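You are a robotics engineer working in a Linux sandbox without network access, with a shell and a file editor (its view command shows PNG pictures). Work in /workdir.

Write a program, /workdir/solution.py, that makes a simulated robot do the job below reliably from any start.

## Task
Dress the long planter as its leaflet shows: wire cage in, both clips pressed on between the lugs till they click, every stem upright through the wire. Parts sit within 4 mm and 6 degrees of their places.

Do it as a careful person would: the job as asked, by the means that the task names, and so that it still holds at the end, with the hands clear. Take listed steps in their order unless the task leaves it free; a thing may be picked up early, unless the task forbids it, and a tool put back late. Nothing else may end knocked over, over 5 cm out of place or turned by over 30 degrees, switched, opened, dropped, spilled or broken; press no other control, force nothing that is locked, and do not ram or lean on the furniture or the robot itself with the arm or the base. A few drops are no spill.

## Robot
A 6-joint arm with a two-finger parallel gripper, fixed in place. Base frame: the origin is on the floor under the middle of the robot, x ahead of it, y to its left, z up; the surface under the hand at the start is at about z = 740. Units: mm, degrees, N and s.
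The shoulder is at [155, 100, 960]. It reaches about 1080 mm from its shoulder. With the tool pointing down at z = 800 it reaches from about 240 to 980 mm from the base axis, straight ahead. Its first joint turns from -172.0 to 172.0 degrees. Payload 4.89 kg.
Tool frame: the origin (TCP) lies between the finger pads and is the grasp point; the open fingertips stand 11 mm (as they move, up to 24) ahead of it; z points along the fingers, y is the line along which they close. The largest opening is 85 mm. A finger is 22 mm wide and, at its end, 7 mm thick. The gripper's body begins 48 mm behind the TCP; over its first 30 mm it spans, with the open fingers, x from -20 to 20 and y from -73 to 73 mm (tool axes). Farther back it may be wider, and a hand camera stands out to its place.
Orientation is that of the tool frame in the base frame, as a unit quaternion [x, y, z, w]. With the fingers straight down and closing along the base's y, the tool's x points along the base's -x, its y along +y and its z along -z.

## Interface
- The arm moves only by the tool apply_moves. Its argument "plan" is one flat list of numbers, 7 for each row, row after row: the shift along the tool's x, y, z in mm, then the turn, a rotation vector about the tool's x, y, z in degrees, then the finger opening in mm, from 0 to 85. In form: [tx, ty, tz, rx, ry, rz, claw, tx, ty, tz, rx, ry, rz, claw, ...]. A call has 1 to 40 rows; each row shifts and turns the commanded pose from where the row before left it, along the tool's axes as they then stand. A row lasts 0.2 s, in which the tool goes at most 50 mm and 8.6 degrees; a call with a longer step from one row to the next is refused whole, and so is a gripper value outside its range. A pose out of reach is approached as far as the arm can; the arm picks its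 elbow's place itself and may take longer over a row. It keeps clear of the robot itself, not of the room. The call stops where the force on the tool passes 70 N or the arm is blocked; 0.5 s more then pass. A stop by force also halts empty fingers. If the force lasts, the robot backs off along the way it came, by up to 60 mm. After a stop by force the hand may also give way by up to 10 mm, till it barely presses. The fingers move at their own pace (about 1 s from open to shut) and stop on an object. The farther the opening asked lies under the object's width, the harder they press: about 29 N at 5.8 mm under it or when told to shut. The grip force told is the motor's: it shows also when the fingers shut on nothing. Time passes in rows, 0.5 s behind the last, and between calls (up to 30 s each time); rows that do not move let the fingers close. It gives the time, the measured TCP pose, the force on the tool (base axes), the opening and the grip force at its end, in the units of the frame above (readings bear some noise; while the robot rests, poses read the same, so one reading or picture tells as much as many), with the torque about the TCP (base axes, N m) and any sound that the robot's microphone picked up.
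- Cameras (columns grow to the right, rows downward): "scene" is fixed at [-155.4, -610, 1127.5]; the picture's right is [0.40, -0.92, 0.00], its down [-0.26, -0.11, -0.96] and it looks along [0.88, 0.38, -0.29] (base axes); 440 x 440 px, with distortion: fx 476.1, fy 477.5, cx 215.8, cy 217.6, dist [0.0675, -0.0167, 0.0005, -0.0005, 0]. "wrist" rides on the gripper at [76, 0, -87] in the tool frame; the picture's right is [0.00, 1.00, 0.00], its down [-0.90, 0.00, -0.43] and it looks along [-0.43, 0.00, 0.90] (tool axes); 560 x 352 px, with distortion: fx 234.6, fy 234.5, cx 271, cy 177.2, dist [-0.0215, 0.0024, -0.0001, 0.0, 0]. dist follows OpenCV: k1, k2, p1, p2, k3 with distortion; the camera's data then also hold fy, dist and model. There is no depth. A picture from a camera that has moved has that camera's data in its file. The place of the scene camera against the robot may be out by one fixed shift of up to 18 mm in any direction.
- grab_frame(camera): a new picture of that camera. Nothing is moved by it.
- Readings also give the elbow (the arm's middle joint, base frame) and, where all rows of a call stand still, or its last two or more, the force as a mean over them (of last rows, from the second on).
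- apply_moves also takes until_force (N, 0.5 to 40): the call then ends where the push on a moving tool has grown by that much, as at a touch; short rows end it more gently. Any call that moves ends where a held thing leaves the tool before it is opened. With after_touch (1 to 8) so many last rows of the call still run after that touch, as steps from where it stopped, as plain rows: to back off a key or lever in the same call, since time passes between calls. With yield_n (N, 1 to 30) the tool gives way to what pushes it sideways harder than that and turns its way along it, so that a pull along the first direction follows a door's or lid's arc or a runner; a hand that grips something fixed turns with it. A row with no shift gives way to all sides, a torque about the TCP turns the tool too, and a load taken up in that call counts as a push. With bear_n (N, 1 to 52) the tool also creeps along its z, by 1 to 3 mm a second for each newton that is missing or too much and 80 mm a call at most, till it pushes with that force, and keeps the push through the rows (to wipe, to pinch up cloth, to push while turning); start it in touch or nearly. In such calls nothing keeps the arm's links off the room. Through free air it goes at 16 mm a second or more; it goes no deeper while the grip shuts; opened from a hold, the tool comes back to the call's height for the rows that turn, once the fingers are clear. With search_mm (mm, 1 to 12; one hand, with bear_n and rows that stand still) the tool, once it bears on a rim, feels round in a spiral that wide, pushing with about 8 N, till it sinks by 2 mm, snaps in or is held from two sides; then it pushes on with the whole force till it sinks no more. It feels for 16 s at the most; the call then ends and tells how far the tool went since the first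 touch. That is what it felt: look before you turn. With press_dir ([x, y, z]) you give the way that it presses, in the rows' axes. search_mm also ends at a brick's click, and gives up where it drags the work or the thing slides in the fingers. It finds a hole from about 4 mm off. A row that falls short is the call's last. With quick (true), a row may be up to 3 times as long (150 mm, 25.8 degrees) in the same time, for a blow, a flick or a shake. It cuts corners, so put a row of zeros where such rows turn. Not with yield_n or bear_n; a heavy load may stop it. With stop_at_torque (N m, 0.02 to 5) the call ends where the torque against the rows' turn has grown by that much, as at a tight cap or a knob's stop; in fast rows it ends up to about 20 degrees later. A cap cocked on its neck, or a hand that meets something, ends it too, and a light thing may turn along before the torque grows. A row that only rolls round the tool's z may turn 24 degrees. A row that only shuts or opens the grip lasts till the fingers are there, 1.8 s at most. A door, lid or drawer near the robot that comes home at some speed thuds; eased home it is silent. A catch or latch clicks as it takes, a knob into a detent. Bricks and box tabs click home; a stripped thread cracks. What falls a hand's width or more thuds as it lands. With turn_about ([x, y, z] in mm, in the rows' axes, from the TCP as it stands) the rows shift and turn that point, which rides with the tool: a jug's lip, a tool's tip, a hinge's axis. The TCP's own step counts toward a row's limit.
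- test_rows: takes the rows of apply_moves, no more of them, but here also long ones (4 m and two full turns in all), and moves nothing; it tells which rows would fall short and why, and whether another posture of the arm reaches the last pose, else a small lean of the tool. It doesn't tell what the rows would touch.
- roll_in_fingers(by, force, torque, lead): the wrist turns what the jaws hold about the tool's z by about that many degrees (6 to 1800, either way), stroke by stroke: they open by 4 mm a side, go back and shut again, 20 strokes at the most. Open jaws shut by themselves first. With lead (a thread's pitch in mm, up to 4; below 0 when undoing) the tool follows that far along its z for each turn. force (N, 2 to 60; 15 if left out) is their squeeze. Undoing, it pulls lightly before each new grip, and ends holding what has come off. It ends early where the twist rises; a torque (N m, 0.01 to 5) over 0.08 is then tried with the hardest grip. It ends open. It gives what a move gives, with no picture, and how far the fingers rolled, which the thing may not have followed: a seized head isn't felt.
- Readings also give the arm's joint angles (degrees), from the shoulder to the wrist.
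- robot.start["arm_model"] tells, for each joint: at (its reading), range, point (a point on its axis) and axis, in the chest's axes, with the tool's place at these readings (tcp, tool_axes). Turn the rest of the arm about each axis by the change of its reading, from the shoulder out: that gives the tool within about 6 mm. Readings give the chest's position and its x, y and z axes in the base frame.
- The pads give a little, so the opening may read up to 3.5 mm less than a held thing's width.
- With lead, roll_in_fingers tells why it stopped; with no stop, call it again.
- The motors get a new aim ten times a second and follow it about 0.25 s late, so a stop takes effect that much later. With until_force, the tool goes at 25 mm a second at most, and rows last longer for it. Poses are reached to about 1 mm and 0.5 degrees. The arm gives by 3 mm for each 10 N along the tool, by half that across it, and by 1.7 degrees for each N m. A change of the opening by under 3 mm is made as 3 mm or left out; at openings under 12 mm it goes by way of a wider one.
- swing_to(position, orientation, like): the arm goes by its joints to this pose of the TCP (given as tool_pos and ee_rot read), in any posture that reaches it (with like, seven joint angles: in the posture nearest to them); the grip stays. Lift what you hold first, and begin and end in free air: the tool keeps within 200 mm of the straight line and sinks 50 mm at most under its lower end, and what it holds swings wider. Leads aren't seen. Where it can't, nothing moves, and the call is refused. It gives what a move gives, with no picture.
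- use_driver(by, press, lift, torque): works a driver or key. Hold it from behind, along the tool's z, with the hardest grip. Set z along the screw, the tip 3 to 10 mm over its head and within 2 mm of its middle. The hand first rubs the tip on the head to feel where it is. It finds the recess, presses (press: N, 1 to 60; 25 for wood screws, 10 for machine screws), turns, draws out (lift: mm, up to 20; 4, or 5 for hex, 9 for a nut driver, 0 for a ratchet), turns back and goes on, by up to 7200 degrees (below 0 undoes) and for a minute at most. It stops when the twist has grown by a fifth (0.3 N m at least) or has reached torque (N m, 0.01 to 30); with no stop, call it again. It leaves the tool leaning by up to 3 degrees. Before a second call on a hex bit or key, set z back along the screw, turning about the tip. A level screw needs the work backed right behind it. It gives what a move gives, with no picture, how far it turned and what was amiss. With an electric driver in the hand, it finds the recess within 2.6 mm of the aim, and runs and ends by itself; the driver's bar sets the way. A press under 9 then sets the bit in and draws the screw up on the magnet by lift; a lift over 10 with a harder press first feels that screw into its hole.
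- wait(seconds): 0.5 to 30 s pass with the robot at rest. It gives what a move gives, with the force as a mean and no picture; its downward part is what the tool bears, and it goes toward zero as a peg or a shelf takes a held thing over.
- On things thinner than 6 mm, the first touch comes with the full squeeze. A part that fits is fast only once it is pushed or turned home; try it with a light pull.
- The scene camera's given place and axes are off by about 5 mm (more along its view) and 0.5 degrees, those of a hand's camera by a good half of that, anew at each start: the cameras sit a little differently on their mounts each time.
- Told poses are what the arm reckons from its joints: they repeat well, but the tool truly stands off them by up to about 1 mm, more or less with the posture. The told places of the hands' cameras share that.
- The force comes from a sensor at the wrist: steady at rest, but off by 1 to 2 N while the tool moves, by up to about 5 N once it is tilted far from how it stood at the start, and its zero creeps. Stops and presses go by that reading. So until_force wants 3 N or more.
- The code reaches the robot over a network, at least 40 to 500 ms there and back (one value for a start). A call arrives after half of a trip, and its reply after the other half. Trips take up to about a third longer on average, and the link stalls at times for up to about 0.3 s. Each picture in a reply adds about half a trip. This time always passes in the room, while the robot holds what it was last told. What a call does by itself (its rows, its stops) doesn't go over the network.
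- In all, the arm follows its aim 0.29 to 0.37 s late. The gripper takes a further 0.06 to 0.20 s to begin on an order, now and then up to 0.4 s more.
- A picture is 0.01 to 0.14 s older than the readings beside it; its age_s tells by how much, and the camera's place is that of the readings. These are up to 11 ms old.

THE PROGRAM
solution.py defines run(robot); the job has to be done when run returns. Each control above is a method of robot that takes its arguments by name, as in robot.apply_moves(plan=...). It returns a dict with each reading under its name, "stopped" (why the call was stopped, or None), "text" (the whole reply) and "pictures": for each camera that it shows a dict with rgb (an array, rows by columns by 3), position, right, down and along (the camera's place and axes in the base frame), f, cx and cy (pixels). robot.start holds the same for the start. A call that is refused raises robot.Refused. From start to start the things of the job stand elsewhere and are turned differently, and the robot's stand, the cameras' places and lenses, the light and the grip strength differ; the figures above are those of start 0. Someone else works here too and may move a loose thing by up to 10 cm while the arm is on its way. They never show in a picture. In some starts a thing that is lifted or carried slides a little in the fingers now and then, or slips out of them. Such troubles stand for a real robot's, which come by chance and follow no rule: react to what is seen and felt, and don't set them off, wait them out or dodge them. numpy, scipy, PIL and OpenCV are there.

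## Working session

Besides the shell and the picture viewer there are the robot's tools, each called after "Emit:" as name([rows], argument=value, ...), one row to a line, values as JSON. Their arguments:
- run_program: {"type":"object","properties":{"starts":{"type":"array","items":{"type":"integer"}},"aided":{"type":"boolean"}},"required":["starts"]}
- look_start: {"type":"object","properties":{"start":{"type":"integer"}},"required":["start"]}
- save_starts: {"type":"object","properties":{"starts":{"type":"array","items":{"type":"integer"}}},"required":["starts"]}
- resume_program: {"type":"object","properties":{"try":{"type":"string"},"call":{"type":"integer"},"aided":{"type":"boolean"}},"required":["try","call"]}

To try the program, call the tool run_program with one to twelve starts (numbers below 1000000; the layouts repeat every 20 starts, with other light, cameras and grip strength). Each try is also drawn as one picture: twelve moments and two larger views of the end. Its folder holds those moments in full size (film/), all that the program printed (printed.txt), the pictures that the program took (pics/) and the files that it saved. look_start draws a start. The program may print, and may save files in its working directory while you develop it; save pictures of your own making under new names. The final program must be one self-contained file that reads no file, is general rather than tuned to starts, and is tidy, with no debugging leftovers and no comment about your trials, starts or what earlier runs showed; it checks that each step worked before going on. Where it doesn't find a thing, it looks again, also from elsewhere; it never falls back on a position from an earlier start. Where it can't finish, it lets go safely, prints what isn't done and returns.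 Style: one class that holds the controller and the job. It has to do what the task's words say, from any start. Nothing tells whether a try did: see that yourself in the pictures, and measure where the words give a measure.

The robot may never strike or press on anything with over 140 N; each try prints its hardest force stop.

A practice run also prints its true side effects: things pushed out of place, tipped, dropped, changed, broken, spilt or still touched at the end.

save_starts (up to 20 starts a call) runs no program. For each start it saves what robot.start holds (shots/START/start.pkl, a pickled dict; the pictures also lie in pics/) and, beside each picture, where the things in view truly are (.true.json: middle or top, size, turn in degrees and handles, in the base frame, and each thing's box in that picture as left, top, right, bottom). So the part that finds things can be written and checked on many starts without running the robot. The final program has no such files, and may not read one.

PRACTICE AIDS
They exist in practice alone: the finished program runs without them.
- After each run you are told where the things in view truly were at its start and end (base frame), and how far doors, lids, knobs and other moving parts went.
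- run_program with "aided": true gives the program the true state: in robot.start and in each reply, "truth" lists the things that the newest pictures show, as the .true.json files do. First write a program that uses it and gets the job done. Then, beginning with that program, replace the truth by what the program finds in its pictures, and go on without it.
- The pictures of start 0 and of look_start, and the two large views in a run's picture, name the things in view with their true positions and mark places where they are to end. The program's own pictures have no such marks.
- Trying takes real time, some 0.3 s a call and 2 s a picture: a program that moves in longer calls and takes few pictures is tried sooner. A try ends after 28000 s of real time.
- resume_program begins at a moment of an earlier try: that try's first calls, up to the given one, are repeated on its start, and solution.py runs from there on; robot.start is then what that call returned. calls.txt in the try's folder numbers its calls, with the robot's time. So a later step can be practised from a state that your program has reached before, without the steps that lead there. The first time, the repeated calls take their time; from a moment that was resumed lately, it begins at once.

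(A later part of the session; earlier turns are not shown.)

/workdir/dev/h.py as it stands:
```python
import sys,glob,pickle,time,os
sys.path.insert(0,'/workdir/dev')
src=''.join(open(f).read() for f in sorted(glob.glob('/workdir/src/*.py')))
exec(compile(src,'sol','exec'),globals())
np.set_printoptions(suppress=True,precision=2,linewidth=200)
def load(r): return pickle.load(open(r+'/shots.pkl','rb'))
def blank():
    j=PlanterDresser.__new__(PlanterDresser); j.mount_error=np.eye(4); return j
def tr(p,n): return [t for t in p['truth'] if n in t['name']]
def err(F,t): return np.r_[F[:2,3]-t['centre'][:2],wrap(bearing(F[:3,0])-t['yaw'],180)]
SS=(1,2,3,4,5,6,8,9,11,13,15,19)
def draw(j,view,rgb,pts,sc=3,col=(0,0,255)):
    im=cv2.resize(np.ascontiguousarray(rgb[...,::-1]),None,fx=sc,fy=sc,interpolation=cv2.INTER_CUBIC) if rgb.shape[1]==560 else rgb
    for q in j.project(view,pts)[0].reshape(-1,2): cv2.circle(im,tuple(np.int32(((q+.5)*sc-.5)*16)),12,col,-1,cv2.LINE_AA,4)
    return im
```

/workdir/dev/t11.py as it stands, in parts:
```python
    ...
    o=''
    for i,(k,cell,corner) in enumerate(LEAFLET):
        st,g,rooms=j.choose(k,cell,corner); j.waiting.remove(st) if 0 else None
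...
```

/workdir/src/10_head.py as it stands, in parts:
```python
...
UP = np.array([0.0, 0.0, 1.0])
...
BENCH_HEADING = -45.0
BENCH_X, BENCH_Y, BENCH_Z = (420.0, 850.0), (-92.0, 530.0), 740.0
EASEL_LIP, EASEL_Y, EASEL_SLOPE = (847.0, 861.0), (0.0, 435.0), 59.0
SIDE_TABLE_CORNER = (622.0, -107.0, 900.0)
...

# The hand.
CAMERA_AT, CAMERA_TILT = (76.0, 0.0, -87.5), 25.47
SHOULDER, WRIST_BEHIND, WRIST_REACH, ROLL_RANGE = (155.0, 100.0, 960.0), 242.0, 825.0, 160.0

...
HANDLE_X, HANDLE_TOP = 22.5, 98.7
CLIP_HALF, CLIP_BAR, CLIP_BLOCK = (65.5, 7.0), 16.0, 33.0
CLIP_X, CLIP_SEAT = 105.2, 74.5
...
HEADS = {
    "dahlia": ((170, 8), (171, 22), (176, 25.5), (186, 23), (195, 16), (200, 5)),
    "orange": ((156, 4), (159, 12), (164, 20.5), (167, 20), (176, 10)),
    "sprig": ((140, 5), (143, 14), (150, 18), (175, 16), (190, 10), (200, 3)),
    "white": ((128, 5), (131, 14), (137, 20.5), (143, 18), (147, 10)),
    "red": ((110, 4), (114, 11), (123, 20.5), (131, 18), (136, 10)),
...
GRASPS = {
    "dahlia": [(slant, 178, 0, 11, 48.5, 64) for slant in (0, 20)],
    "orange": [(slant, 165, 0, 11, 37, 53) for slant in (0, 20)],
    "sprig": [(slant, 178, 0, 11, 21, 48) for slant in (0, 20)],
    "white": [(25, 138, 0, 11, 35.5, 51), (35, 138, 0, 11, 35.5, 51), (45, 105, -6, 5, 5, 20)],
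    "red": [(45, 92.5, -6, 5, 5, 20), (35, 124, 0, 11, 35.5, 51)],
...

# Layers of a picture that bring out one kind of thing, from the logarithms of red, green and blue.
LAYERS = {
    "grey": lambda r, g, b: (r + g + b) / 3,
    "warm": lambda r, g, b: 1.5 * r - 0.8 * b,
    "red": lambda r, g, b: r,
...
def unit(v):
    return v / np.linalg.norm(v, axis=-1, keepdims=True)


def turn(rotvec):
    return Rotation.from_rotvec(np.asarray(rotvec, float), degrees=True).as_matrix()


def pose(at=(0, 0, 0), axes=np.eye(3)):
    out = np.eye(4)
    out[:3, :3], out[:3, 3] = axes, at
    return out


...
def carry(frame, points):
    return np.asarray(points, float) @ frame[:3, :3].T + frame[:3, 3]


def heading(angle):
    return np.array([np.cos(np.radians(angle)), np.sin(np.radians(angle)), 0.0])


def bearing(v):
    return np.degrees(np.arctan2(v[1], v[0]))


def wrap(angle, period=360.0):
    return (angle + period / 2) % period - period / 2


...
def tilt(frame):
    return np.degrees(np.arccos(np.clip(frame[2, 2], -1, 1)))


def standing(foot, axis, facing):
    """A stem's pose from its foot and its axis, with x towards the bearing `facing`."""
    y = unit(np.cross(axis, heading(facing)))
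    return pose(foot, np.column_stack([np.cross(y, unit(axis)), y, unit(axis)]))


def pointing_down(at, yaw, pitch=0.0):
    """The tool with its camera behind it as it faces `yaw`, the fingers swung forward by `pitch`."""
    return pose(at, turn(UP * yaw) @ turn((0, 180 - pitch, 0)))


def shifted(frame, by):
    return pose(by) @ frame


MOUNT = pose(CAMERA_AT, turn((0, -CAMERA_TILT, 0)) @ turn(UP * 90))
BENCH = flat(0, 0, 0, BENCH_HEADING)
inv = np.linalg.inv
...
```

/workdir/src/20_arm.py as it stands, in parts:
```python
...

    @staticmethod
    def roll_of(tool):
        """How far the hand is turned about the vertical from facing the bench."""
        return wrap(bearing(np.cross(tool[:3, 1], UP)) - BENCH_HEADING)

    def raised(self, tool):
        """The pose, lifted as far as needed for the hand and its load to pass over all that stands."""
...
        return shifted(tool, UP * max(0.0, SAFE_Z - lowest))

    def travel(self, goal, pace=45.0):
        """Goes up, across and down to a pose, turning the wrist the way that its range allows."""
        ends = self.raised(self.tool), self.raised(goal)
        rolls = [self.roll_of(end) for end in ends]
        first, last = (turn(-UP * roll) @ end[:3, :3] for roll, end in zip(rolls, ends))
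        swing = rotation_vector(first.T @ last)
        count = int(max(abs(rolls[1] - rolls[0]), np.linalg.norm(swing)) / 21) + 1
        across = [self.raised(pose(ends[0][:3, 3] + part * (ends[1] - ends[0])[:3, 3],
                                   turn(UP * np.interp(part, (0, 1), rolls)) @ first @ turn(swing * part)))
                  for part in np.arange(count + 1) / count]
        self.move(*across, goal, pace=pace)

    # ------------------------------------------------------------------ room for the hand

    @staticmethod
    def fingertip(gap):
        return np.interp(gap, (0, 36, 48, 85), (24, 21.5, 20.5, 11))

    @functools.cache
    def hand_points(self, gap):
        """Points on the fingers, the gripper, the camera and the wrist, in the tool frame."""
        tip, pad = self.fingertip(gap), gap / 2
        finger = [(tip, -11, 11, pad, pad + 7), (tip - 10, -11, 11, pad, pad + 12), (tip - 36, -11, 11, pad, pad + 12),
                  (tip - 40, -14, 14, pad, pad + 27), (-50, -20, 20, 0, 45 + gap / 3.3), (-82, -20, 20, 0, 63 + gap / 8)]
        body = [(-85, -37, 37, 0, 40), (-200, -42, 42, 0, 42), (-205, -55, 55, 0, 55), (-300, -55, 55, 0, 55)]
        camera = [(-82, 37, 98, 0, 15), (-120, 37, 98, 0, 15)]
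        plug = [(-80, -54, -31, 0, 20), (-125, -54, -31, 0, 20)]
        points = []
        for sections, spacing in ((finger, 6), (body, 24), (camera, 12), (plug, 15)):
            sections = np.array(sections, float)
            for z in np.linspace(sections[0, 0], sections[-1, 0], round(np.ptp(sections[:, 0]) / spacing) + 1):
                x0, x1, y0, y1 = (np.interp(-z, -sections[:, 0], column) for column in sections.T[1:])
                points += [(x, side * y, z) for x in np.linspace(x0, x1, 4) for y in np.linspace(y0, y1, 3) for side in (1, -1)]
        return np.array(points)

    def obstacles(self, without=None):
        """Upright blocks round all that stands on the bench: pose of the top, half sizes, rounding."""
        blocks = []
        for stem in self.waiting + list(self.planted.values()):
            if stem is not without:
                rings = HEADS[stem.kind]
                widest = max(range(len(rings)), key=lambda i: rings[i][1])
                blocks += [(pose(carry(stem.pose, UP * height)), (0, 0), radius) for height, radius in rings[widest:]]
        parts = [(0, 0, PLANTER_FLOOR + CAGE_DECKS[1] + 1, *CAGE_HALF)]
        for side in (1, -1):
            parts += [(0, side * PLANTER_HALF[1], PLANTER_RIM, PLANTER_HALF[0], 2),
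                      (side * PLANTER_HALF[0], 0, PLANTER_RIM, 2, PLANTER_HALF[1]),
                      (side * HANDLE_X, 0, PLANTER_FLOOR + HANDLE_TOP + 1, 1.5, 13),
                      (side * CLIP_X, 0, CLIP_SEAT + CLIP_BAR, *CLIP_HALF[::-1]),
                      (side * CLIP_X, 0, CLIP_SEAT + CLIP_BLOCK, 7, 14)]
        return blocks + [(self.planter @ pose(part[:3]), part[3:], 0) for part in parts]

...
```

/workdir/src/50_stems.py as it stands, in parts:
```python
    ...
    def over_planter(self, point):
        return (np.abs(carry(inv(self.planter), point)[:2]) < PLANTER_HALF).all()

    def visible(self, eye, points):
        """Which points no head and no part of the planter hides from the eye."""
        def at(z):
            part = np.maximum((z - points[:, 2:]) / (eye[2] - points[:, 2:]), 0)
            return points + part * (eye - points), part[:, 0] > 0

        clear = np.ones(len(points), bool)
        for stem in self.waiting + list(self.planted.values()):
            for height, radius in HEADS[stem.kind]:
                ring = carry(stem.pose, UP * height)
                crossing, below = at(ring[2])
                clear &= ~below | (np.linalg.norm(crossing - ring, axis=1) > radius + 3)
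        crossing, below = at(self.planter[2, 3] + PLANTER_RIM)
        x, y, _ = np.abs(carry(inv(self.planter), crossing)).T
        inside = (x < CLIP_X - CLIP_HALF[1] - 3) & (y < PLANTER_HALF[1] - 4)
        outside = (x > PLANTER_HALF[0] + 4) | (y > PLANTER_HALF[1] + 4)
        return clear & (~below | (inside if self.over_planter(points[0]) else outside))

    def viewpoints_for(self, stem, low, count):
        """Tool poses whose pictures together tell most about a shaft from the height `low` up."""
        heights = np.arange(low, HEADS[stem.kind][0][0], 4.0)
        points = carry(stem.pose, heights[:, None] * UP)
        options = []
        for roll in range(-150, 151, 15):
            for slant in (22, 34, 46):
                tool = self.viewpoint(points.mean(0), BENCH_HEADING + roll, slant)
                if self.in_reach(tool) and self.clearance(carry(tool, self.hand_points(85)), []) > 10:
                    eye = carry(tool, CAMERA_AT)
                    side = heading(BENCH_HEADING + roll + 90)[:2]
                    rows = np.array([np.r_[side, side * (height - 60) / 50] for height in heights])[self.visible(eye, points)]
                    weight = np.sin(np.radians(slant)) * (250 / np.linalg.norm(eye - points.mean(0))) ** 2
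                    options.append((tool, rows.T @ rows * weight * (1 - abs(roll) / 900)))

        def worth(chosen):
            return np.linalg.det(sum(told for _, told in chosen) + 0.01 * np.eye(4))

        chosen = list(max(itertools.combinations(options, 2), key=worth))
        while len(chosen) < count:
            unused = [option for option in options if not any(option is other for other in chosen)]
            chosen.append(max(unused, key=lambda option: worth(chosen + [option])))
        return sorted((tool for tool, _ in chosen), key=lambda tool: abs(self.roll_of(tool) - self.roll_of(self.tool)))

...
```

```bash
cd /workdir; python3 - <<'E'
s=open('/workdir/src/10_head.py').read()
s=s.replace("SHOULDER, WRIST_BEHIND, WRIST_REACH, ROLL_RANGE = (155.0, 100.0, 960.0), 242.0, 825.0, 160.0",
"""SHOULDER, ARM_REACH, ROLL_RANGE = (60.0, 0.0, 960.0), 808.0, 166.0
WRIST_BEHIND, WRIST_LINK, WRIST_ASIDE = 242.0, 100.0, 134.0""").replace("# The hand.","# The arm and the hand.")
a=s.index('    "white": [(25, 138'); b=s.index("\n\n\n# Layers") if "\n\n\n# Layers" in s else s.index("\n# Layers")
s=s[:a]+'''    "white": [(0, 138, 0, 11, 35.5, 51), (20, 138, 0, 11, 35.5, 51), (45, 106, -6, 5, 5, 20), (55, 113, -6, 5, 5, 20)],
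    "red": [(55, 98, -6, 5, 5, 20), (48, 95, -6, 5, 5, 20)],
}
BACK_OFF, LET_GO = 40.0, 9.0

# A stem cannot balance on its round foot, so it is set down leaning just short of a corner of its cell.
REST_FOOT, REST_LEAN = 1.2, 2.7

# The leaflet's stems in its order: the kind and the cells. The planter's y points away from the robot.
LEAFLET = [
    ("dahlia", [(0.0, 0.0)]),
    ("orange", [(45.0, 0.0), (-45.0, 0.0)]),
    ("sprig", [(90.0, 0.0), (-90.0, 0.0)]),
    ("white", [(22.5, 39.0), (22.5, -39.0), (-22.5, 39.0), (-22.5, -39.0)]),
    ("red", [(67.5, 39.0), (-67.5, 39.0), (67.5, -39.0), (-67.5, -39.0)]),
]
'''+s[b:]
open('/workdir/src/10_head.py','w').write(s)
s=open('/workdir/src/20_arm.py').read()
a=s.index("        tip, pad = self.fingertip(gap)"); b=s.index("            sections = np.array(sections")
s=s[:a]+'''        tip, pad = self.fingertip(gap), gap / 2
        out, back = np.interp(gap, (0, 37, 85), (62, 67, 69)), np.interp(gap, (0, 37, 85), (-64, -73, -87))
        finger = [(tip, -11, 11, pad, pad + 7), (tip - 12, -11, 11, pad, pad + 10), (tip - 36, -11, 11, pad, pad + 12),
                  (tip - 45, -14, 14, pad, pad + 30), (back + 4, -14, 14, 30, out), (back - 6, -14, 14, 30, out)]
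        link = [(tip - 40, -20, 20, pad, pad + 14), (-78, -20, 20, 0, 22)]
        body = [(-78, -32, 32, 0, 40), (-100, -37, 37, 0, 38), (-200, -40, 40, 0, 40), (-300, -45, 45, 0, 45)]
        camera = [(-84, 37, 96, 0, 14), (-116, 37, 96, 0, 14)]
        plug = [(-80, -54, -31, 0, 20), (-125, -54, -31, 0, 20)]
        points = []
        for sections, spacing in ((finger, 6), (link, 12), (body, 24), (camera, 16), (plug, 15)):
'''+s[b:]
a=s.index("    def obstacles")
s=s[:a]+'''    @staticmethod
    def wrist(tool):
        """The middles of the two wrist joints before the last, how far the arm stretches and the last joint's angle."""
        out = carry(tool, -WRIST_BEHIND * UP) - SHOULDER
        aside = heading(bearing(out) + np.degrees(np.arccos(min(WRIST_ASIDE / np.hypot(*out[:2]), 1))))
        link = unit(np.cross(aside, tool[:3, 2]))
        second = out + WRIST_LINK * link
        first = second - WRIST_ASIDE * aside
        return np.array([first, second]) + SHOULDER, np.linalg.norm(first), bearing(link @ tool[:3, :3])

    def in_reach(self, tool):
        """Whether the arm can get there, with its last joint turned the short way from facing the bench."""
        _, stretch, joint = self.wrist(tool)
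        return stretch < ARM_REACH and abs(joint) < ROLL_RANGE and abs(joint - self.roll_of(tool)) < 90

    def obstacles(self, without=None):
        """Upright blocks round all that stands on the bench, as rows of: top's middle, yaw, half sizes, rounding."""
        blocks = []
        for stem in self.waiting + list(self.planted.values()):
            if stem is not without:
                rings = HEADS[stem.kind]
                widest = max(range(len(rings)), key=lambda i: rings[i][1])
                blocks += [(*carry(stem.pose, UP * height), 0, 0, 0, radius) for height, radius in rings[widest:]]
        parts = [(0, 0, PLANTER_FLOOR + CAGE_DECKS[1] + 1, *CAGE_HALF)]
        for side in (1, -1):
            parts += [(0, side * PLANTER_HALF[1], PLANTER_RIM, PLANTER_HALF[0], 2),
                      (side * PLANTER_HALF[0], 0, PLANTER_RIM, 2, PLANTER_HALF[1]),
                      (side * HANDLE_X, 0, PLANTER_FLOOR + HANDLE_TOP + 1, 1.5, 13),
                      (side * CLIP_X, 0, CLIP_SEAT + CLIP_BAR, *CLIP_HALF[::-1]),
                      (side * CLIP_X, 0, CLIP_SEAT + CLIP_BLOCK, 7, 14)]
        yaw = np.radians(bearing(self.planter[:3, 0]))
        # Brushing the planter harms less than brushing a stem, so its parts are taken a little smaller.
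        return np.array(blocks + [(*carry(self.planter, part[:3]) - 3 * UP, yaw, *part[3:], 0) for part in parts])

    def clearance(self, tool, points, blocks):
        """The least distance from the wrist and from points in the tool frame to the blocks and the furniture."""
        points = np.vstack([carry(tool, points)] + [joint + 60 * AROUND for joint in self.wrist(tool)[0]])
        x, y, z = carry(inv(BENCH), points).T
        slope = np.radians(EASEL_SLOPE)
        easel = np.max([EASEL_LIP[0] - x, EASEL_Y[0] - y, y - EASEL_Y[1],
                        (z - EASEL_LIP[1]) * np.cos(slope) - (x - EASEL_LIP[0]) * np.sin(slope)], 0)
        side_table = np.max([SIDE_TABLE_CORNER[0] - x, y - SIDE_TABLE_CORNER[1], z - SIDE_TABLE_CORNER[2]], 0)
        least = min(easel.min() - 2, side_table.min() - 8, z.min() - BENCH_Z)
        for *top, yaw, long, short, rounding in blocks:
            reach = long + short + rounding + 20
            near = points[(z < top[2] + 20) & (np.abs(points[:, 0] - top[0]) < reach)] - top
            if len(near):
                along = np.abs(near[:, 0] * np.cos(yaw) + near[:, 1] * np.sin(yaw)) - long
                across = np.abs(near[:, 1] * np.cos(yaw) - near[:, 0] * np.sin(yaw)) - short
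                least = min(least, outside(outside(along, across) - rounding, near[:, 2]).min())
        return least

'''
open('/workdir/src/20_arm.py','w').write(s)
s=open('/workdir/src/10_head.py').read()
s=s.replace('''MOUNT = pose(''','''def outside(a, b):
    """The signed distance from a right-angled corner, given those from its two faces."""
    return np.hypot(np.maximum(a, 0), np.maximum(b, 0)) + np.minimum(np.maximum(a, b), 0)


AROUND = unit(np.array([way for way in itertools.product((-1, 0, 1), repeat=3) if any(way)]))
MOUNT = pose(''')
open('/workdir/src/10_head.py','w').write(s)
s=open('/workdir/src/50_stems.py').read()
s=s.replace("self.clearance(carry(tool, self.hand_points(85)), []) > 10","self.clearance(tool, self.hand_points(85), []) > 20")
s=s.replace("(inside if self.over_planter(points[0]) else outside)","(inside if self.over_planter(points[0]) else beyond)").replace("        outside = (x","        beyond = (x")
open('/workdir/src/50_stems.py','w').write(s)
E
cat > src/60_plan.py <<'E'
    # ------------------------------------------------------------------ choosing grasps

    def grasp(self, slant, height, across, depth, width, opening):
        """A way to hold a stem; `hold` is the stem's pose in the tool frame, its x towards the camera."""
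        axes = turn((0, slant, 0)) @ turn((180, 0, 0))
        hold = pose((across, 0, self.fingertip(width) - depth), axes) @ pose(-UP * height)
        return SimpleNamespace(hold=hold, height=height, width=width, opening=opening, by_head=width > 10)

    def approach(self, stem_pose, grasp, opening, blocks):
        """The room that the hand has, and the side it comes from, at the best way to a stem that stands so."""
        hand = self.hand_points(opening)
        swept = np.vstack([self.hand_points(grasp.width)] + [hand - UP * back for back in np.linspace(0, BACK_OFF, 3)])

        def rate(side):
            tool = standing(stem_pose[:3, 3], stem_pose[:3, 2], side) @ inv(grasp.hold)
            if not (self.in_reach(tool) and self.in_reach(shifted(tool @ pose(-UP * BACK_OFF), UP * 130))):
                return -99.0, -99.0, side
            room = self.clearance(tool, swept, blocks)
            return min(room, 10) + 0.1 * min(room, 20) - abs(self.roll_of(tool)) / 150, room, side

        rough = sorted(map(rate, range(0, 360, 12)))[-3:]
        return max(rough + [rate(side + step) for _, _, side in rough for step in (-6, -3, 3, 6)])[1:]

    def in_cell(self, cell, towards, foot, lean, rise=0.0):
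        """A stem's pose in a cell, `rise` over the floor, its foot shifted and its shaft leaning one way."""
        axis = UP * np.cos(np.radians(lean)) + heading(towards) * np.sin(np.radians(lean))
        return self.cage @ standing(np.array([*cell, rise]) + heading(towards) * foot, axis, towards)

    def at_rest(self, cell):
        """The far row rests away from the robot and the others towards it, which leaves most room between them."""
        return self.in_cell(cell, 90 if cell[1] > 0 else -90, REST_FOOT, REST_LEAN)

    def choose(self, kind, cell):
        """The stem and the grasp that leave most room at the stand and in the planter."""
        grasps = [self.grasp(*numbers) for numbers in GRASPS[kind]]
        in_planter = [self.approach(self.at_rest(cell), grasp, grasp.width + LET_GO, self.obstacles())[0] for grasp in grasps]
        options = []
        for stem in self.waiting:
            if stem.kind == kind:
                at_stand = [self.approach(stem.pose, grasp, grasp.opening, self.obstacles(stem))[0] for grasp in grasps]
                # Stems that can be taken by the shaft are kept for the tight places that follow.
                spare = max([room for room, grasp in zip(at_stand, grasps) if not grasp.by_head], default=0)
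                for rank, (grasp, rooms) in enumerate(zip(grasps, zip(at_stand, in_planter))):
                    worth = min(*rooms, 7) + 0.02 * np.minimum(rooms, 20).sum() - 0.3 * rank
                    options.append((worth - grasp.by_head * np.clip(spare, -10, 20) / 40, stem, grasp, rooms))
        return max(options, key=lambda option: option[0])[1:]

    def cells_in_turn(self, cells):
        """Starts at the end of the planter that is nearer to the easel, while there is most room."""
        side = np.sign(heading(BENCH_HEADING) @ self.planter[:3, 0]) or 1.0
        return [(side * x + 0.0, y) for x, y in cells]

E
python3 - <<'E'
s=open('/workdir/dev/t11.py').read()
a=s.index("    for i,(k,cell,corner)")
s=s[:a]+'''    for i,(k,cell) in enumerate([(k,c) for k,cs in LEAFLET for c in j.cells_in_turn(cs)]):
        st,g,rooms=j.choose(k,cell)
        a=j.approach(st.pose,g,g.opening,j.obstacles(st))[1]
        j.waiting=[w for w in j.waiting if w is not st]
        b=j.approach(j.at_rest(cell),g,g.width+LET_GO,j.obstacles())[1]; st.pose=j.in_cell(cell,90 if cell[1]>0 else -90,1.2,3.1); j.planted[i]=st
        if i>4 or min(rooms)<6: o+=' %s%s%.0f:%.0f/%.0f(%d,%d)'%(k[0],'H' if g.by_head else 'S',180-tilt(g.hold),*rooms,wrap(a+45),wrap(b-p['yaw']))
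    print(s,'%.0fs'%(time.time()-t0),'u%d y%d'%(carry(inv(BENCH),j.planter[:3,3])[0],p['yaw']+135),o,flush=True)
'''
s=s.replace("rng=np","j=blank(); print(j.wrist(pointing_down((431.2,-167.2,1116.5),0)),j.wrist(pointing_down((500,-400,1116.5),20)),j.roll_of(pointing_down((500,-400,1116.5),20)))\nrng=np")
open('/workdir/dev/t11.py','w').write(s)
E
python3 dev/t11.py 0,1,2,3,4,5,6,7,8,9 > /tmp/a & python3 dev/t11.py 10,11,12,13,14,15,16,17,18,19 >/tmp/b; wait; cat /tmp/a; tail -n +4 /tmp/b
```

```text
(array([[ 266.44, -195.67, 1358.5 ],
       [ 358.62,  -98.41, 1358.5 ]]), np.float64(489.59655566559417), np.float64(43.46502810164125)) (array([[ 332.9 , -394.08, 1358.5 ],
       [ 443.07, -317.79, 1358.5 ]]), np.float64(623.3591806829947), np.float64(75.29687793195265)) 65.0
0 11s u693 y-14  wH0:27/15(-180,-85) wS55:23/7(72,-106) wS45:11/13(-105,29) wS55:20/7(126,-76) rS48:32/-13(-180,-166) rS55:85/4(-180,5) rS55:31/7(-180,-91) rS55:59/7(-180,-91)
1 12s u685 y8  wH0:24/15(-180,-95) wS45:19/7(-48,-74) wH20:41/4(-180,151) wS55:16/7(99,-104) rS55:31/4(-180,4) rS55:47/4(-180,175) rS55:33/7(-180,-89) rS55:37/7(-180,-89)
2 10s u680 y0  wH0:26/15(-180,-96) wS45:15/7(-75,-75) wH20:21/4(-168,156) wS45:14/7(171,-105) rS55:26/4(-180,6) rS55:29/1(-180,-180) rS55:25/7(-180,-90) rS55:58/7(-180,-90)
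3 10s u692 y12  wH0:27/15(-180,-96) wS45:21/7(-51,-75) wS45:16/7(-153,156) wS45:16/7(90,-105) rS55:30/4(-180,6) rS55:76/4(-180,174) rS55:34/7(-180,-90) rS55:53/7(-180,-90)
4 10s u685 y-15  wH0:28/15(-180,-84) wS45:20/7(78,-105) wS45:20/12(42,30) wS45:9/7(99,-75) rS48:22/-11(21,-168) rS55:30/4(-180,6) rS55:65/7(-180,-90) rS55:71/7(-180,-90)
5 10s u651 y-2  wH0:27/15(-180,-85) wS55:21/7(-66,-106) wS45:19/11(-162,29) wS55:18/7(93,-76) rS55:29/4(-180,176) rS55:29/4(-180,5) rS55:26/7(-180,-91) rS55:36/7(-180,-91)
6 9s u683 y7  wH0:22/15(-180,-97) wS55:20/7(78,-76) wH20:27/4(-180,152) wS55:20/7(126,-106) rS55:32/4(-180,5) rS55:54/4(-180,176) rS55:28/7(-180,-91) rS55:41/7(-180,-91)
7 10s u680 y0  wH0:31/15(-180,-96) wS45:21/7(-156,-75) wH20:19/4(177,156) wS45:18/7(93,-105) rS55:27/4(-180,6) rS55:45/1(-180,-180) rS55:27/7(-180,-90) rS55:34/7(-180,-90)
8 10s u671 y10  wH0:30/15(-180,-97) wS55:20/7(69,-76) wS45:21/8(-57,155) wS45:16/7(-33,-106) rS55:33/4(-180,5) rS55:73/4(-180,176) rS55:31/7(-180,-91) rS55:47/7(-180,-91)
9 9s u702 y-11  wH0:31/15(-180,-85) wS55:25/7(66,-106) wS45:14/13(93,29) wS55:23/7(129,-76) rS48:20/-10(84,-169) rS55:78/4(-180,8) rS55:30/7(-180,-91) rS55:55/7(-180,-91)
10 11s u682 y-2  wH0:27/15(-180,-85) wS55:21/7(63,-106) wS45:12/13(96,29) wS55:21/7(129,-76) rS55:32/-1(-180,-178) rS55:62/4(-180,5) rS55:32/7(-180,-91) rS55:50/7(-180,-91)
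11 11s u671 y0  wH0:17/15(-150,-96) wS45:20/7(51,-75) wH20:21/4(-180,156) wS45:22/7(126,-105) rS55:31/4(-180,6) rS55:27/3(-180,177) rS55:33/7(-180,-90) rS55:37/7(-180,-90)
12 11s u680 y-8  wH0:29/15(-180,-85) wS55:25/7(75,-106) wS45:13/13(-45,29) wS55:17/7(99,-76) rS55:26/-4(-180,-175) rS55:71/4(-180,5) rS55:27/7(-180,-91) rS55:47/7(-180,-91)
13 10s u660 y1  wH0:29/15(-180,-97) wS55:20/7(63,-76) wH20:23/4(-180,152) wS55:21/7(114,-106) rS55:30/4(-180,8) rS55:43/4(-180,176) rS55:35/7(-180,-91) rS55:36/7(-180,-91)
14 10s u684 y-7  wH0:25/15(-180,-83) wS55:20/7(81,-104) wS45:10/12(99,28) wS55:22/7(123,-74) rS48:30/-6(-180,-176) rS55:45/4(-180,4) rS55:33/7(-180,-89) rS55:48/7(-180,-89)
15 10s u654 y5  wH0:29/15(-180,-95) wS55:22/7(-78,-74) wH20:28/4(-180,151) wS55:20/7(78,-104) rS55:28/4(-180,4) rS55:39/4(-180,175) rS55:27/7(-180,-89) rS55:57/7(-180,-89)
16 10s u668 y5  wH0:31/15(-180,-95) wS55:22/7(123,-74) wH20:21/4(-180,151) wS45:19/7(96,-104) rS55:32/4(-180,4) rS55:58/4(-180,175) rS55:29/7(-180,-89) rS55:51/7(-180,-89)
17 9s u688 y1  wH0:27/15(-180,-97) wS55:16/7(102,-76) wH20:44/4(-180,152) wS55:22/7(123,-106) rS55:27/4(-180,5) rS55:63/-1(-180,-178) rS55:27/7(-180,-91) rS55:65/7(-180,-91)
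18 10s u656 y-5  wH0:23/15(-180,-85) wS55:23/7(90,-106) wS45:20/13(-54,29) wS55:13/7(99,-76) rS48:21/1(87,176) rS55:73/4(-180,14) rS55:30/7(-180,-91) rS55:54/7(-180,-91)
19 9s u653 y4  wH0:29/15(-180,-97) wS55:21/7(-90,-76) wS45:23/8(54,155) wS45:18/7(-45,-106) rS55:34/4(-180,5) rS48:32/2(-180,173) rS55:31/7(-180,-91) rS55:60/7(-180,-91)
```

```bash
cd /workdir; wc -l src/*; cat src/10_head.py src/20_arm.py
```

```text
  174 src/10_head.py
  151 src/20_arm.py
  116 src/30_camera.py
   94 src/40_parts.py
  133 src/50_stems.py
   52 src/60_plan.py
  720 total
"""Dresses the long planter: wire cage in, two rim clips on, thirteen stems through the wire.

Lengths are in mm and angles in degrees. A pose is a 4 x 4 matrix in the base frame. The frames of
the planter, the cage and the clips have x along the part; a stem's frame has its origin at the
foot and z along the shaft.
"""
import functools
import itertools
from types import SimpleNamespace

import cv2
import numpy as np
from scipy import ndimage, optimize
from scipy.spatial.transform import Rotation

UP = np.array([0.0, 0.0, 1.0])

# The fixed furniture, in the bench frame, whose x points away from the robot.
BENCH_HEADING = -45.0
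BENCH_X, BENCH_Y, BENCH_Z = (420.0, 850.0), (-92.0, 530.0), 740.0
EASEL_LIP, EASEL_Y, EASEL_SLOPE = (847.0, 861.0), (0.0, 435.0), 59.0
SIDE_TABLE_CORNER = (622.0, -107.0, 900.0)
SAFE_Z = 965.0

# The arm and the hand.
CAMERA_AT, CAMERA_TILT = (76.0, 0.0, -87.5), 25.47
SHOULDER, ARM_REACH, ROLL_RANGE = (60.0, 0.0, 960.0), 808.0, 166.0
WRIST_BEHIND, WRIST_LINK, WRIST_ASIDE = 242.0, 100.0, 134.0

# The parts.
PLANTER_HALF, PLANTER_RIM, PLANTER_FLOOR, PLANTER_CORNER = (132.7, 58.3), 85.7, 6.0, 16.0
PLANTER_WALL, LUGS_X, LUGS_Y = 3.3, (95.3, 115.2), 62.5
CAGE_HALF, CAGE_DECKS, CAGE_POSTS, CAGE_PITCH = (121.7, 49.1), (10.0, 73.0), (45.0, 121.7), 15.0
HANDLE_X, HANDLE_TOP = 22.5, 98.7
CLIP_HALF, CLIP_BAR, CLIP_BLOCK = (65.5, 7.0), 16.0, 33.0
CLIP_X, CLIP_SEAT = 105.2, 74.5

# A stem's head is given by its radius at some heights over the foot.
HEADS = {
    "dahlia": ((170, 8), (171, 22), (176, 25.5), (186, 23), (195, 16), (200, 5)),
    "orange": ((156, 4), (159, 12), (164, 20.5), (167, 20), (176, 10)),
    "sprig": ((140, 5), (143, 14), (150, 18), (175, 16), (190, 10), (200, 3)),
    "white": ((128, 5), (131, 14), (137, 20.5), (143, 18), (147, 10)),
    "red": ((110, 4), (114, 11), (123, 20.5), (131, 18), (136, 10)),
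}
STEM_RADIUS, STAND_FLOOR, STAND_TOP = 2.5, 5.0, 46.0

# Ways to hold a stem: the tool's slant against the shaft, the height of the grip over the foot, the
# grip's place across the pads and behind their tips, the width held, and the opening to come in with.
GRASPS = {
    "dahlia": [(slant, 178, 0, 11, 48.5, 64) for slant in (0, 20)],
    "orange": [(slant, 165, 0, 11, 37, 53) for slant in (0, 20)],
    "sprig": [(slant, 178, 0, 11, 21, 48) for slant in (0, 20)],
    "white": [(0, 138, 0, 11, 35.5, 51), (20, 138, 0, 11, 35.5, 51), (45, 106, -6, 5, 5, 20), (55, 113, -6, 5, 5, 20)],
    "red": [(55, 98, -6, 5, 5, 20), (48, 95, -6, 5, 5, 20)],
}
BACK_OFF, LET_GO = 40.0, 9.0

# A stem cannot balance on its round foot, so it is set down leaning just short of a corner of its cell.
REST_FOOT, REST_LEAN = 1.2, 2.7

# The leaflet's stems in its order: the kind and the cells. The planter's y points away from the robot.
LEAFLET = [
    ("dahlia", [(0.0, 0.0)]),
    ("orange", [(45.0, 0.0), (-45.0, 0.0)]),
    ("sprig", [(90.0, 0.0), (-90.0, 0.0)]),
    ("white", [(22.5, 39.0), (22.5, -39.0), (-22.5, 39.0), (-22.5, -39.0)]),
    ("red", [(67.5, 39.0), (-67.5, 39.0), (67.5, -39.0), (-67.5, -39.0)]),
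]

# Layers of a picture that bring out one kind of thing, from the logarithms of red, green and blue.
LAYERS = {
    "grey": lambda r, g, b: (r + g + b) / 3,
    "warm": lambda r, g, b: 1.5 * r - 0.8 * b,
    "red": lambda r, g, b: r,
    "wire": lambda r, g, b: g - r,
    "yellow": lambda r, g, b: g - b,
    "shaft": lambda r, g, b: np.maximum(g - 0.6 * r - 0.4 * b - 1.2 * np.maximum(b - r, 0), 0),
}


def unit(v):
    return v / np.linalg.norm(v, axis=-1, keepdims=True)


def turn(rotvec):
    return Rotation.from_rotvec(np.asarray(rotvec, float), degrees=True).as_matrix()


def pose(at=(0, 0, 0), axes=np.eye(3)):
    out = np.eye(4)
    out[:3, :3], out[:3, 3] = axes, at
    return out


def flat(x, y, z, yaw=0.0):
    return pose((x, y, z), turn(UP * yaw))


def nudge(step):
    """The pose for a shift and a rotation vector, given as six numbers."""
    return pose(step[:3], turn(step[3:]))


def carry(frame, points):
    return np.asarray(points, float) @ frame[:3, :3].T + frame[:3, 3]


def heading(angle):
    return np.array([np.cos(np.radians(angle)), np.sin(np.radians(angle)), 0.0])


def bearing(v):
    return np.degrees(np.arctan2(v[1], v[0]))


def wrap(angle, period=360.0):
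    return (angle + period / 2) % period - period / 2


def along_lines(lines, spacing):
    """Points and tangents spread over line segments."""
    points, tangents = [], []
    for a, b in np.asarray(lines, float):
        count = max(1, round(np.linalg.norm(b - a) / spacing))
        points += [a + (b - a) * (i + 0.5) / count for i in range(count)]
        tangents += [unit(b - a)] * count
    return np.array(points), np.array(tangents)


def rectangle(half, z, corner=0.0):
    """The sides of a level rectangle, counterclockwise, without its corners."""
    (a, b), c = half, corner
    return [((-a + c, -b, z), (a - c, -b, z)), ((a, -b + c, z), (a, b - c, z)),
            ((a - c, b, z), (-a + c, b, z)), ((-a, b - c, z), (-a, -b + c, z))]


def rotation_vector(axes):
    return Rotation.from_matrix(axes).as_rotvec(degrees=True)


def tilt(frame):
    return np.degrees(np.arccos(np.clip(frame[2, 2], -1, 1)))


def standing(foot, axis, facing):
    """A stem's pose from its foot and its axis, with x towards the bearing `facing`."""
    y = unit(np.cross(axis, heading(facing)))
    return pose(foot, np.column_stack([np.cross(y, unit(axis)), y, unit(axis)]))


def pointing_down(at, yaw, pitch=0.0):
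    """The tool with its camera behind it as it faces `yaw`, the fingers swung forward by `pitch`."""
    return pose(at, turn(UP * yaw) @ turn((0, 180 - pitch, 0)))


def shifted(frame, by):
    return pose(by) @ frame


def outside(a, b):
    """The signed distance from a right-angled corner, given those from its two faces."""
    return np.hypot(np.maximum(a, 0), np.maximum(b, 0)) + np.minimum(np.maximum(a, b), 0)


AROUND = unit(np.array([way for way in itertools.product((-1, 0, 1), repeat=3) if any(way)]))
MOUNT = pose(CAMERA_AT, turn((0, -CAMERA_TILT, 0)) @ turn(UP * 90))
BENCH = flat(0, 0, 0, BENCH_HEADING)
inv = np.linalg.inv


class PlanterDresser:
    """Holds the arm's controller, the camera work and the steps of the job."""

    def __init__(self, robot):
        self.robot = robot
        self.absorb(robot.start)
        self.opening = 85.0
        self.load = np.zeros((0, 3))
        self.mount_error = np.eye(4)
        self.wires = self.cage_wires()
        self.planter = self.cage = None
        self.waiting, self.planted = [], {}

    # ------------------------------------------------------------------ the arm

    def absorb(self, reply):
        self.reply = reply
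        self.tool = pose(reply["tool_pos"], Rotation.from_quat(reply["ee_rot"]).as_matrix())
        self.gap = reply["finger_gap"]

    def attempt(self, goals, pace, **options):
        """Leads the tool through the poses, `pace` mm a row. Tells why it was stopped, or None."""
        path = [self.tool]
        for goal in goals:
            start = path[-1]
            shift, swing = (goal - start)[:3, 3], rotation_vector(start[:3, :3].T @ goal[:3, :3])
            count = int(max(np.linalg.norm(shift) / pace, np.linalg.norm(swing) / min(8, pace / 2.5))) + 1
            path += [pose(start[:3, 3] + shift * part, start[:3, :3] @ turn(swing * part))
                     for part in np.arange(1, count + 1) / count]
        steps = [inv(a) @ b for a, b in zip(path, path[1:])]
        rows = [[*step[:3, 3], *rotation_vector(step[:3, :3]), self.opening] for step in steps]
        for first in range(0, len(rows), 40):
            self.absorb(self.robot.apply_moves(plan=np.ravel(rows[first:first + 40]).tolist(), **options))
            if self.reply["stopped"]:
                return self.reply["stopped"]
        return None

    def move(self, *goals, pace=45.0):
        stopped = self.attempt(goals, pace)
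        if stopped:
            raise RuntimeError(f"the arm was stopped: {stopped}")

    def feel(self, goals, pace, force):
        """Moves till the push has grown by `force`. Tells whether something was met."""
        stopped = self.attempt(goals, pace, until_force=force)
        if stopped and "held" in stopped:
            raise RuntimeError(f"the arm was stopped: {stopped}")
        return bool(stopped)

    def grip(self, opening):
        self.opening = float(opening)
        self.absorb(self.robot.apply_moves(plan=[0.0] * 6 + [self.opening]))
        if opening > 0:
            self.load = np.zeros((0, 3))

    @staticmethod
    def roll_of(tool):
        """How far the hand is turned about the vertical from facing the bench."""
        return wrap(bearing(np.cross(tool[:3, 1], UP)) - BENCH_HEADING)

    def raised(self, tool):
        """The pose, lifted as far as needed for the hand and its load to pass over all that stands."""
        lowest = carry(tool, np.vstack([self.hand_points(round(self.gap)), self.load]))[:, 2].min()
        return shifted(tool, UP * max(0.0, SAFE_Z - lowest))

    def travel(self, goal, pace=45.0):
        """Goes up, across and down to a pose, turning the wrist the way that its range allows."""
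        ends = self.raised(self.tool), self.raised(goal)
        rolls = [self.roll_of(end) for end in ends]
        first, last = (turn(-UP * roll) @ end[:3, :3] for roll, end in zip(rolls, ends))
        swing = rotation_vector(first.T @ last)
        count = int(max(abs(rolls[1] - rolls[0]), np.linalg.norm(swing)) / 21) + 1
        across = [self.raised(pose(ends[0][:3, 3] + part * (ends[1] - ends[0])[:3, 3],
                                   turn(UP * np.interp(part, (0, 1), rolls)) @ first @ turn(swing * part)))
                  for part in np.arange(count + 1) / count]
        self.move(*across, goal, pace=pace)

    # ------------------------------------------------------------------ room for the hand

    @staticmethod
    def fingertip(gap):
        return np.interp(gap, (0, 36, 48, 85), (24, 21.5, 20.5, 11))

    @functools.cache
    def hand_points(self, gap):
        """Points on the fingers, the gripper, the camera and the wrist, in the tool frame."""
        tip, pad = self.fingertip(gap), gap / 2
        out, back = np.interp(gap, (0, 37, 85), (62, 67, 69)), np.interp(gap, (0, 37, 85), (-64, -73, -87))
        finger = [(tip, -11, 11, pad, pad + 7), (tip - 12, -11, 11, pad, pad + 10), (tip - 36, -11, 11, pad, pad + 12),
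                  (tip - 45, -14, 14, pad, pad + 30), (back + 4, -14, 14, 30, out), (back - 6, -14, 14, 30, out)]
        link = [(tip - 40, -20, 20, pad, pad + 14), (-78, -20, 20, 0, 22)]
        body = [(-78, -32, 32, 0, 40), (-100, -37, 37, 0, 38), (-200, -40, 40, 0, 40), (-300, -45, 45, 0, 45)]
        camera = [(-84, 37, 96, 0, 14), (-116, 37, 96, 0, 14)]
        plug = [(-80, -54, -31, 0, 20), (-125, -54, -31, 0, 20)]
        points = []
        for sections, spacing in ((finger, 6), (link, 12), (body, 24), (camera, 16), (plug, 15)):
            sections = np.array(sections, float)
            for z in np.linspace(sections[0, 0], sections[-1, 0], round(np.ptp(sections[:, 0]) / spacing) + 1):
                x0, x1, y0, y1 = (np.interp(-z, -sections[:, 0], column) for column in sections.T[1:])
                points += [(x, side * y, z) for x in np.linspace(x0, x1, 4) for y in np.linspace(y0, y1, 3) for side in (1, -1)]
        return np.array(points)

    @staticmethod
    def wrist(tool):
        """The middles of the two wrist joints before the last, how far the arm stretches and the last joint's angle."""
        out = carry(tool, -WRIST_BEHIND * UP) - SHOULDER
        aside = heading(bearing(out) + np.degrees(np.arccos(min(WRIST_ASIDE / np.hypot(*out[:2]), 1))))
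        link = unit(np.cross(aside, tool[:3, 2]))
        second = out + WRIST_LINK * link
        first = second - WRIST_ASIDE * aside
        return np.array([first, second]) + SHOULDER, np.linalg.norm(first), bearing(link @ tool[:3, :3])

    def in_reach(self, tool):
        """Whether the arm can get there, with its last joint turned the short way from facing the bench."""
        _, stretch, joint = self.wrist(tool)
        return stretch < ARM_REACH and abs(joint) < ROLL_RANGE and abs(joint - self.roll_of(tool)) < 90

    def obstacles(self, without=None):
        """Upright blocks round all that stands on the bench, as rows of: top's middle, yaw, half sizes, rounding."""
        blocks = []
        for stem in self.waiting + list(self.planted.values()):
            if stem is not without:
                rings = HEADS[stem.kind]
                widest = max(range(len(rings)), key=lambda i: rings[i][1])
                blocks += [(*carry(stem.pose, UP * height), 0, 0, 0, radius) for height, radius in rings[widest:]]
        parts = [(0, 0, PLANTER_FLOOR + CAGE_DECKS[1] + 1, *CAGE_HALF)]
        for side in (1, -1):
            parts += [(0, side * PLANTER_HALF[1], PLANTER_RIM, PLANTER_HALF[0], 2),
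                      (side * PLANTER_HALF[0], 0, PLANTER_RIM, 2, PLANTER_HALF[1]),
                      (side * HANDLE_X, 0, PLANTER_FLOOR + HANDLE_TOP + 1, 1.5, 13),
                      (side * CLIP_X, 0, CLIP_SEAT + CLIP_BAR, *CLIP_HALF[::-1]),
                      (side * CLIP_X, 0, CLIP_SEAT + CLIP_BLOCK, 7, 14)]
        yaw = np.radians(bearing(self.planter[:3, 0]))
        # Brushing the planter harms less than brushing a stem, so its parts are taken a little smaller.
        return np.array(blocks + [(*carry(self.planter, part[:3]) - 3 * UP, yaw, *part[3:], 0) for part in parts])

    def clearance(self, tool, points, blocks):
        """The least distance from the wrist and from points in the tool frame to the blocks and the furniture."""
        points = np.vstack([carry(tool, points)] + [joint + 60 * AROUND for joint in self.wrist(tool)[0]])
        x, y, z = carry(inv(BENCH), points).T
        slope = np.radians(EASEL_SLOPE)
        easel = np.max([EASEL_LIP[0] - x, EASEL_Y[0] - y, y - EASEL_Y[1],
                        (z - EASEL_LIP[1]) * np.cos(slope) - (x - EASEL_LIP[0]) * np.sin(slope)], 0)
        side_table = np.max([SIDE_TABLE_CORNER[0] - x, y - SIDE_TABLE_CORNER[1], z - SIDE_TABLE_CORNER[2]], 0)
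        least = min(easel.min() - 2, side_table.min() - 8, z.min() - BENCH_Z)
        for *top, yaw, long, short, rounding in blocks:
            reach = long + short + rounding + 20
            near = points[(z < top[2] + 20) & (np.abs(points[:, 0] - top[0]) < reach)] - top
            if len(near):
                along = np.abs(near[:, 0] * np.cos(yaw) + near[:, 1] * np.sin(yaw)) - long
                across = np.abs(near[:, 1] * np.cos(yaw) - near[:, 0] * np.sin(yaw)) - short
                least = min(least, outside(outside(along, across) - rounding, near[:, 2]).min())
        return least
```

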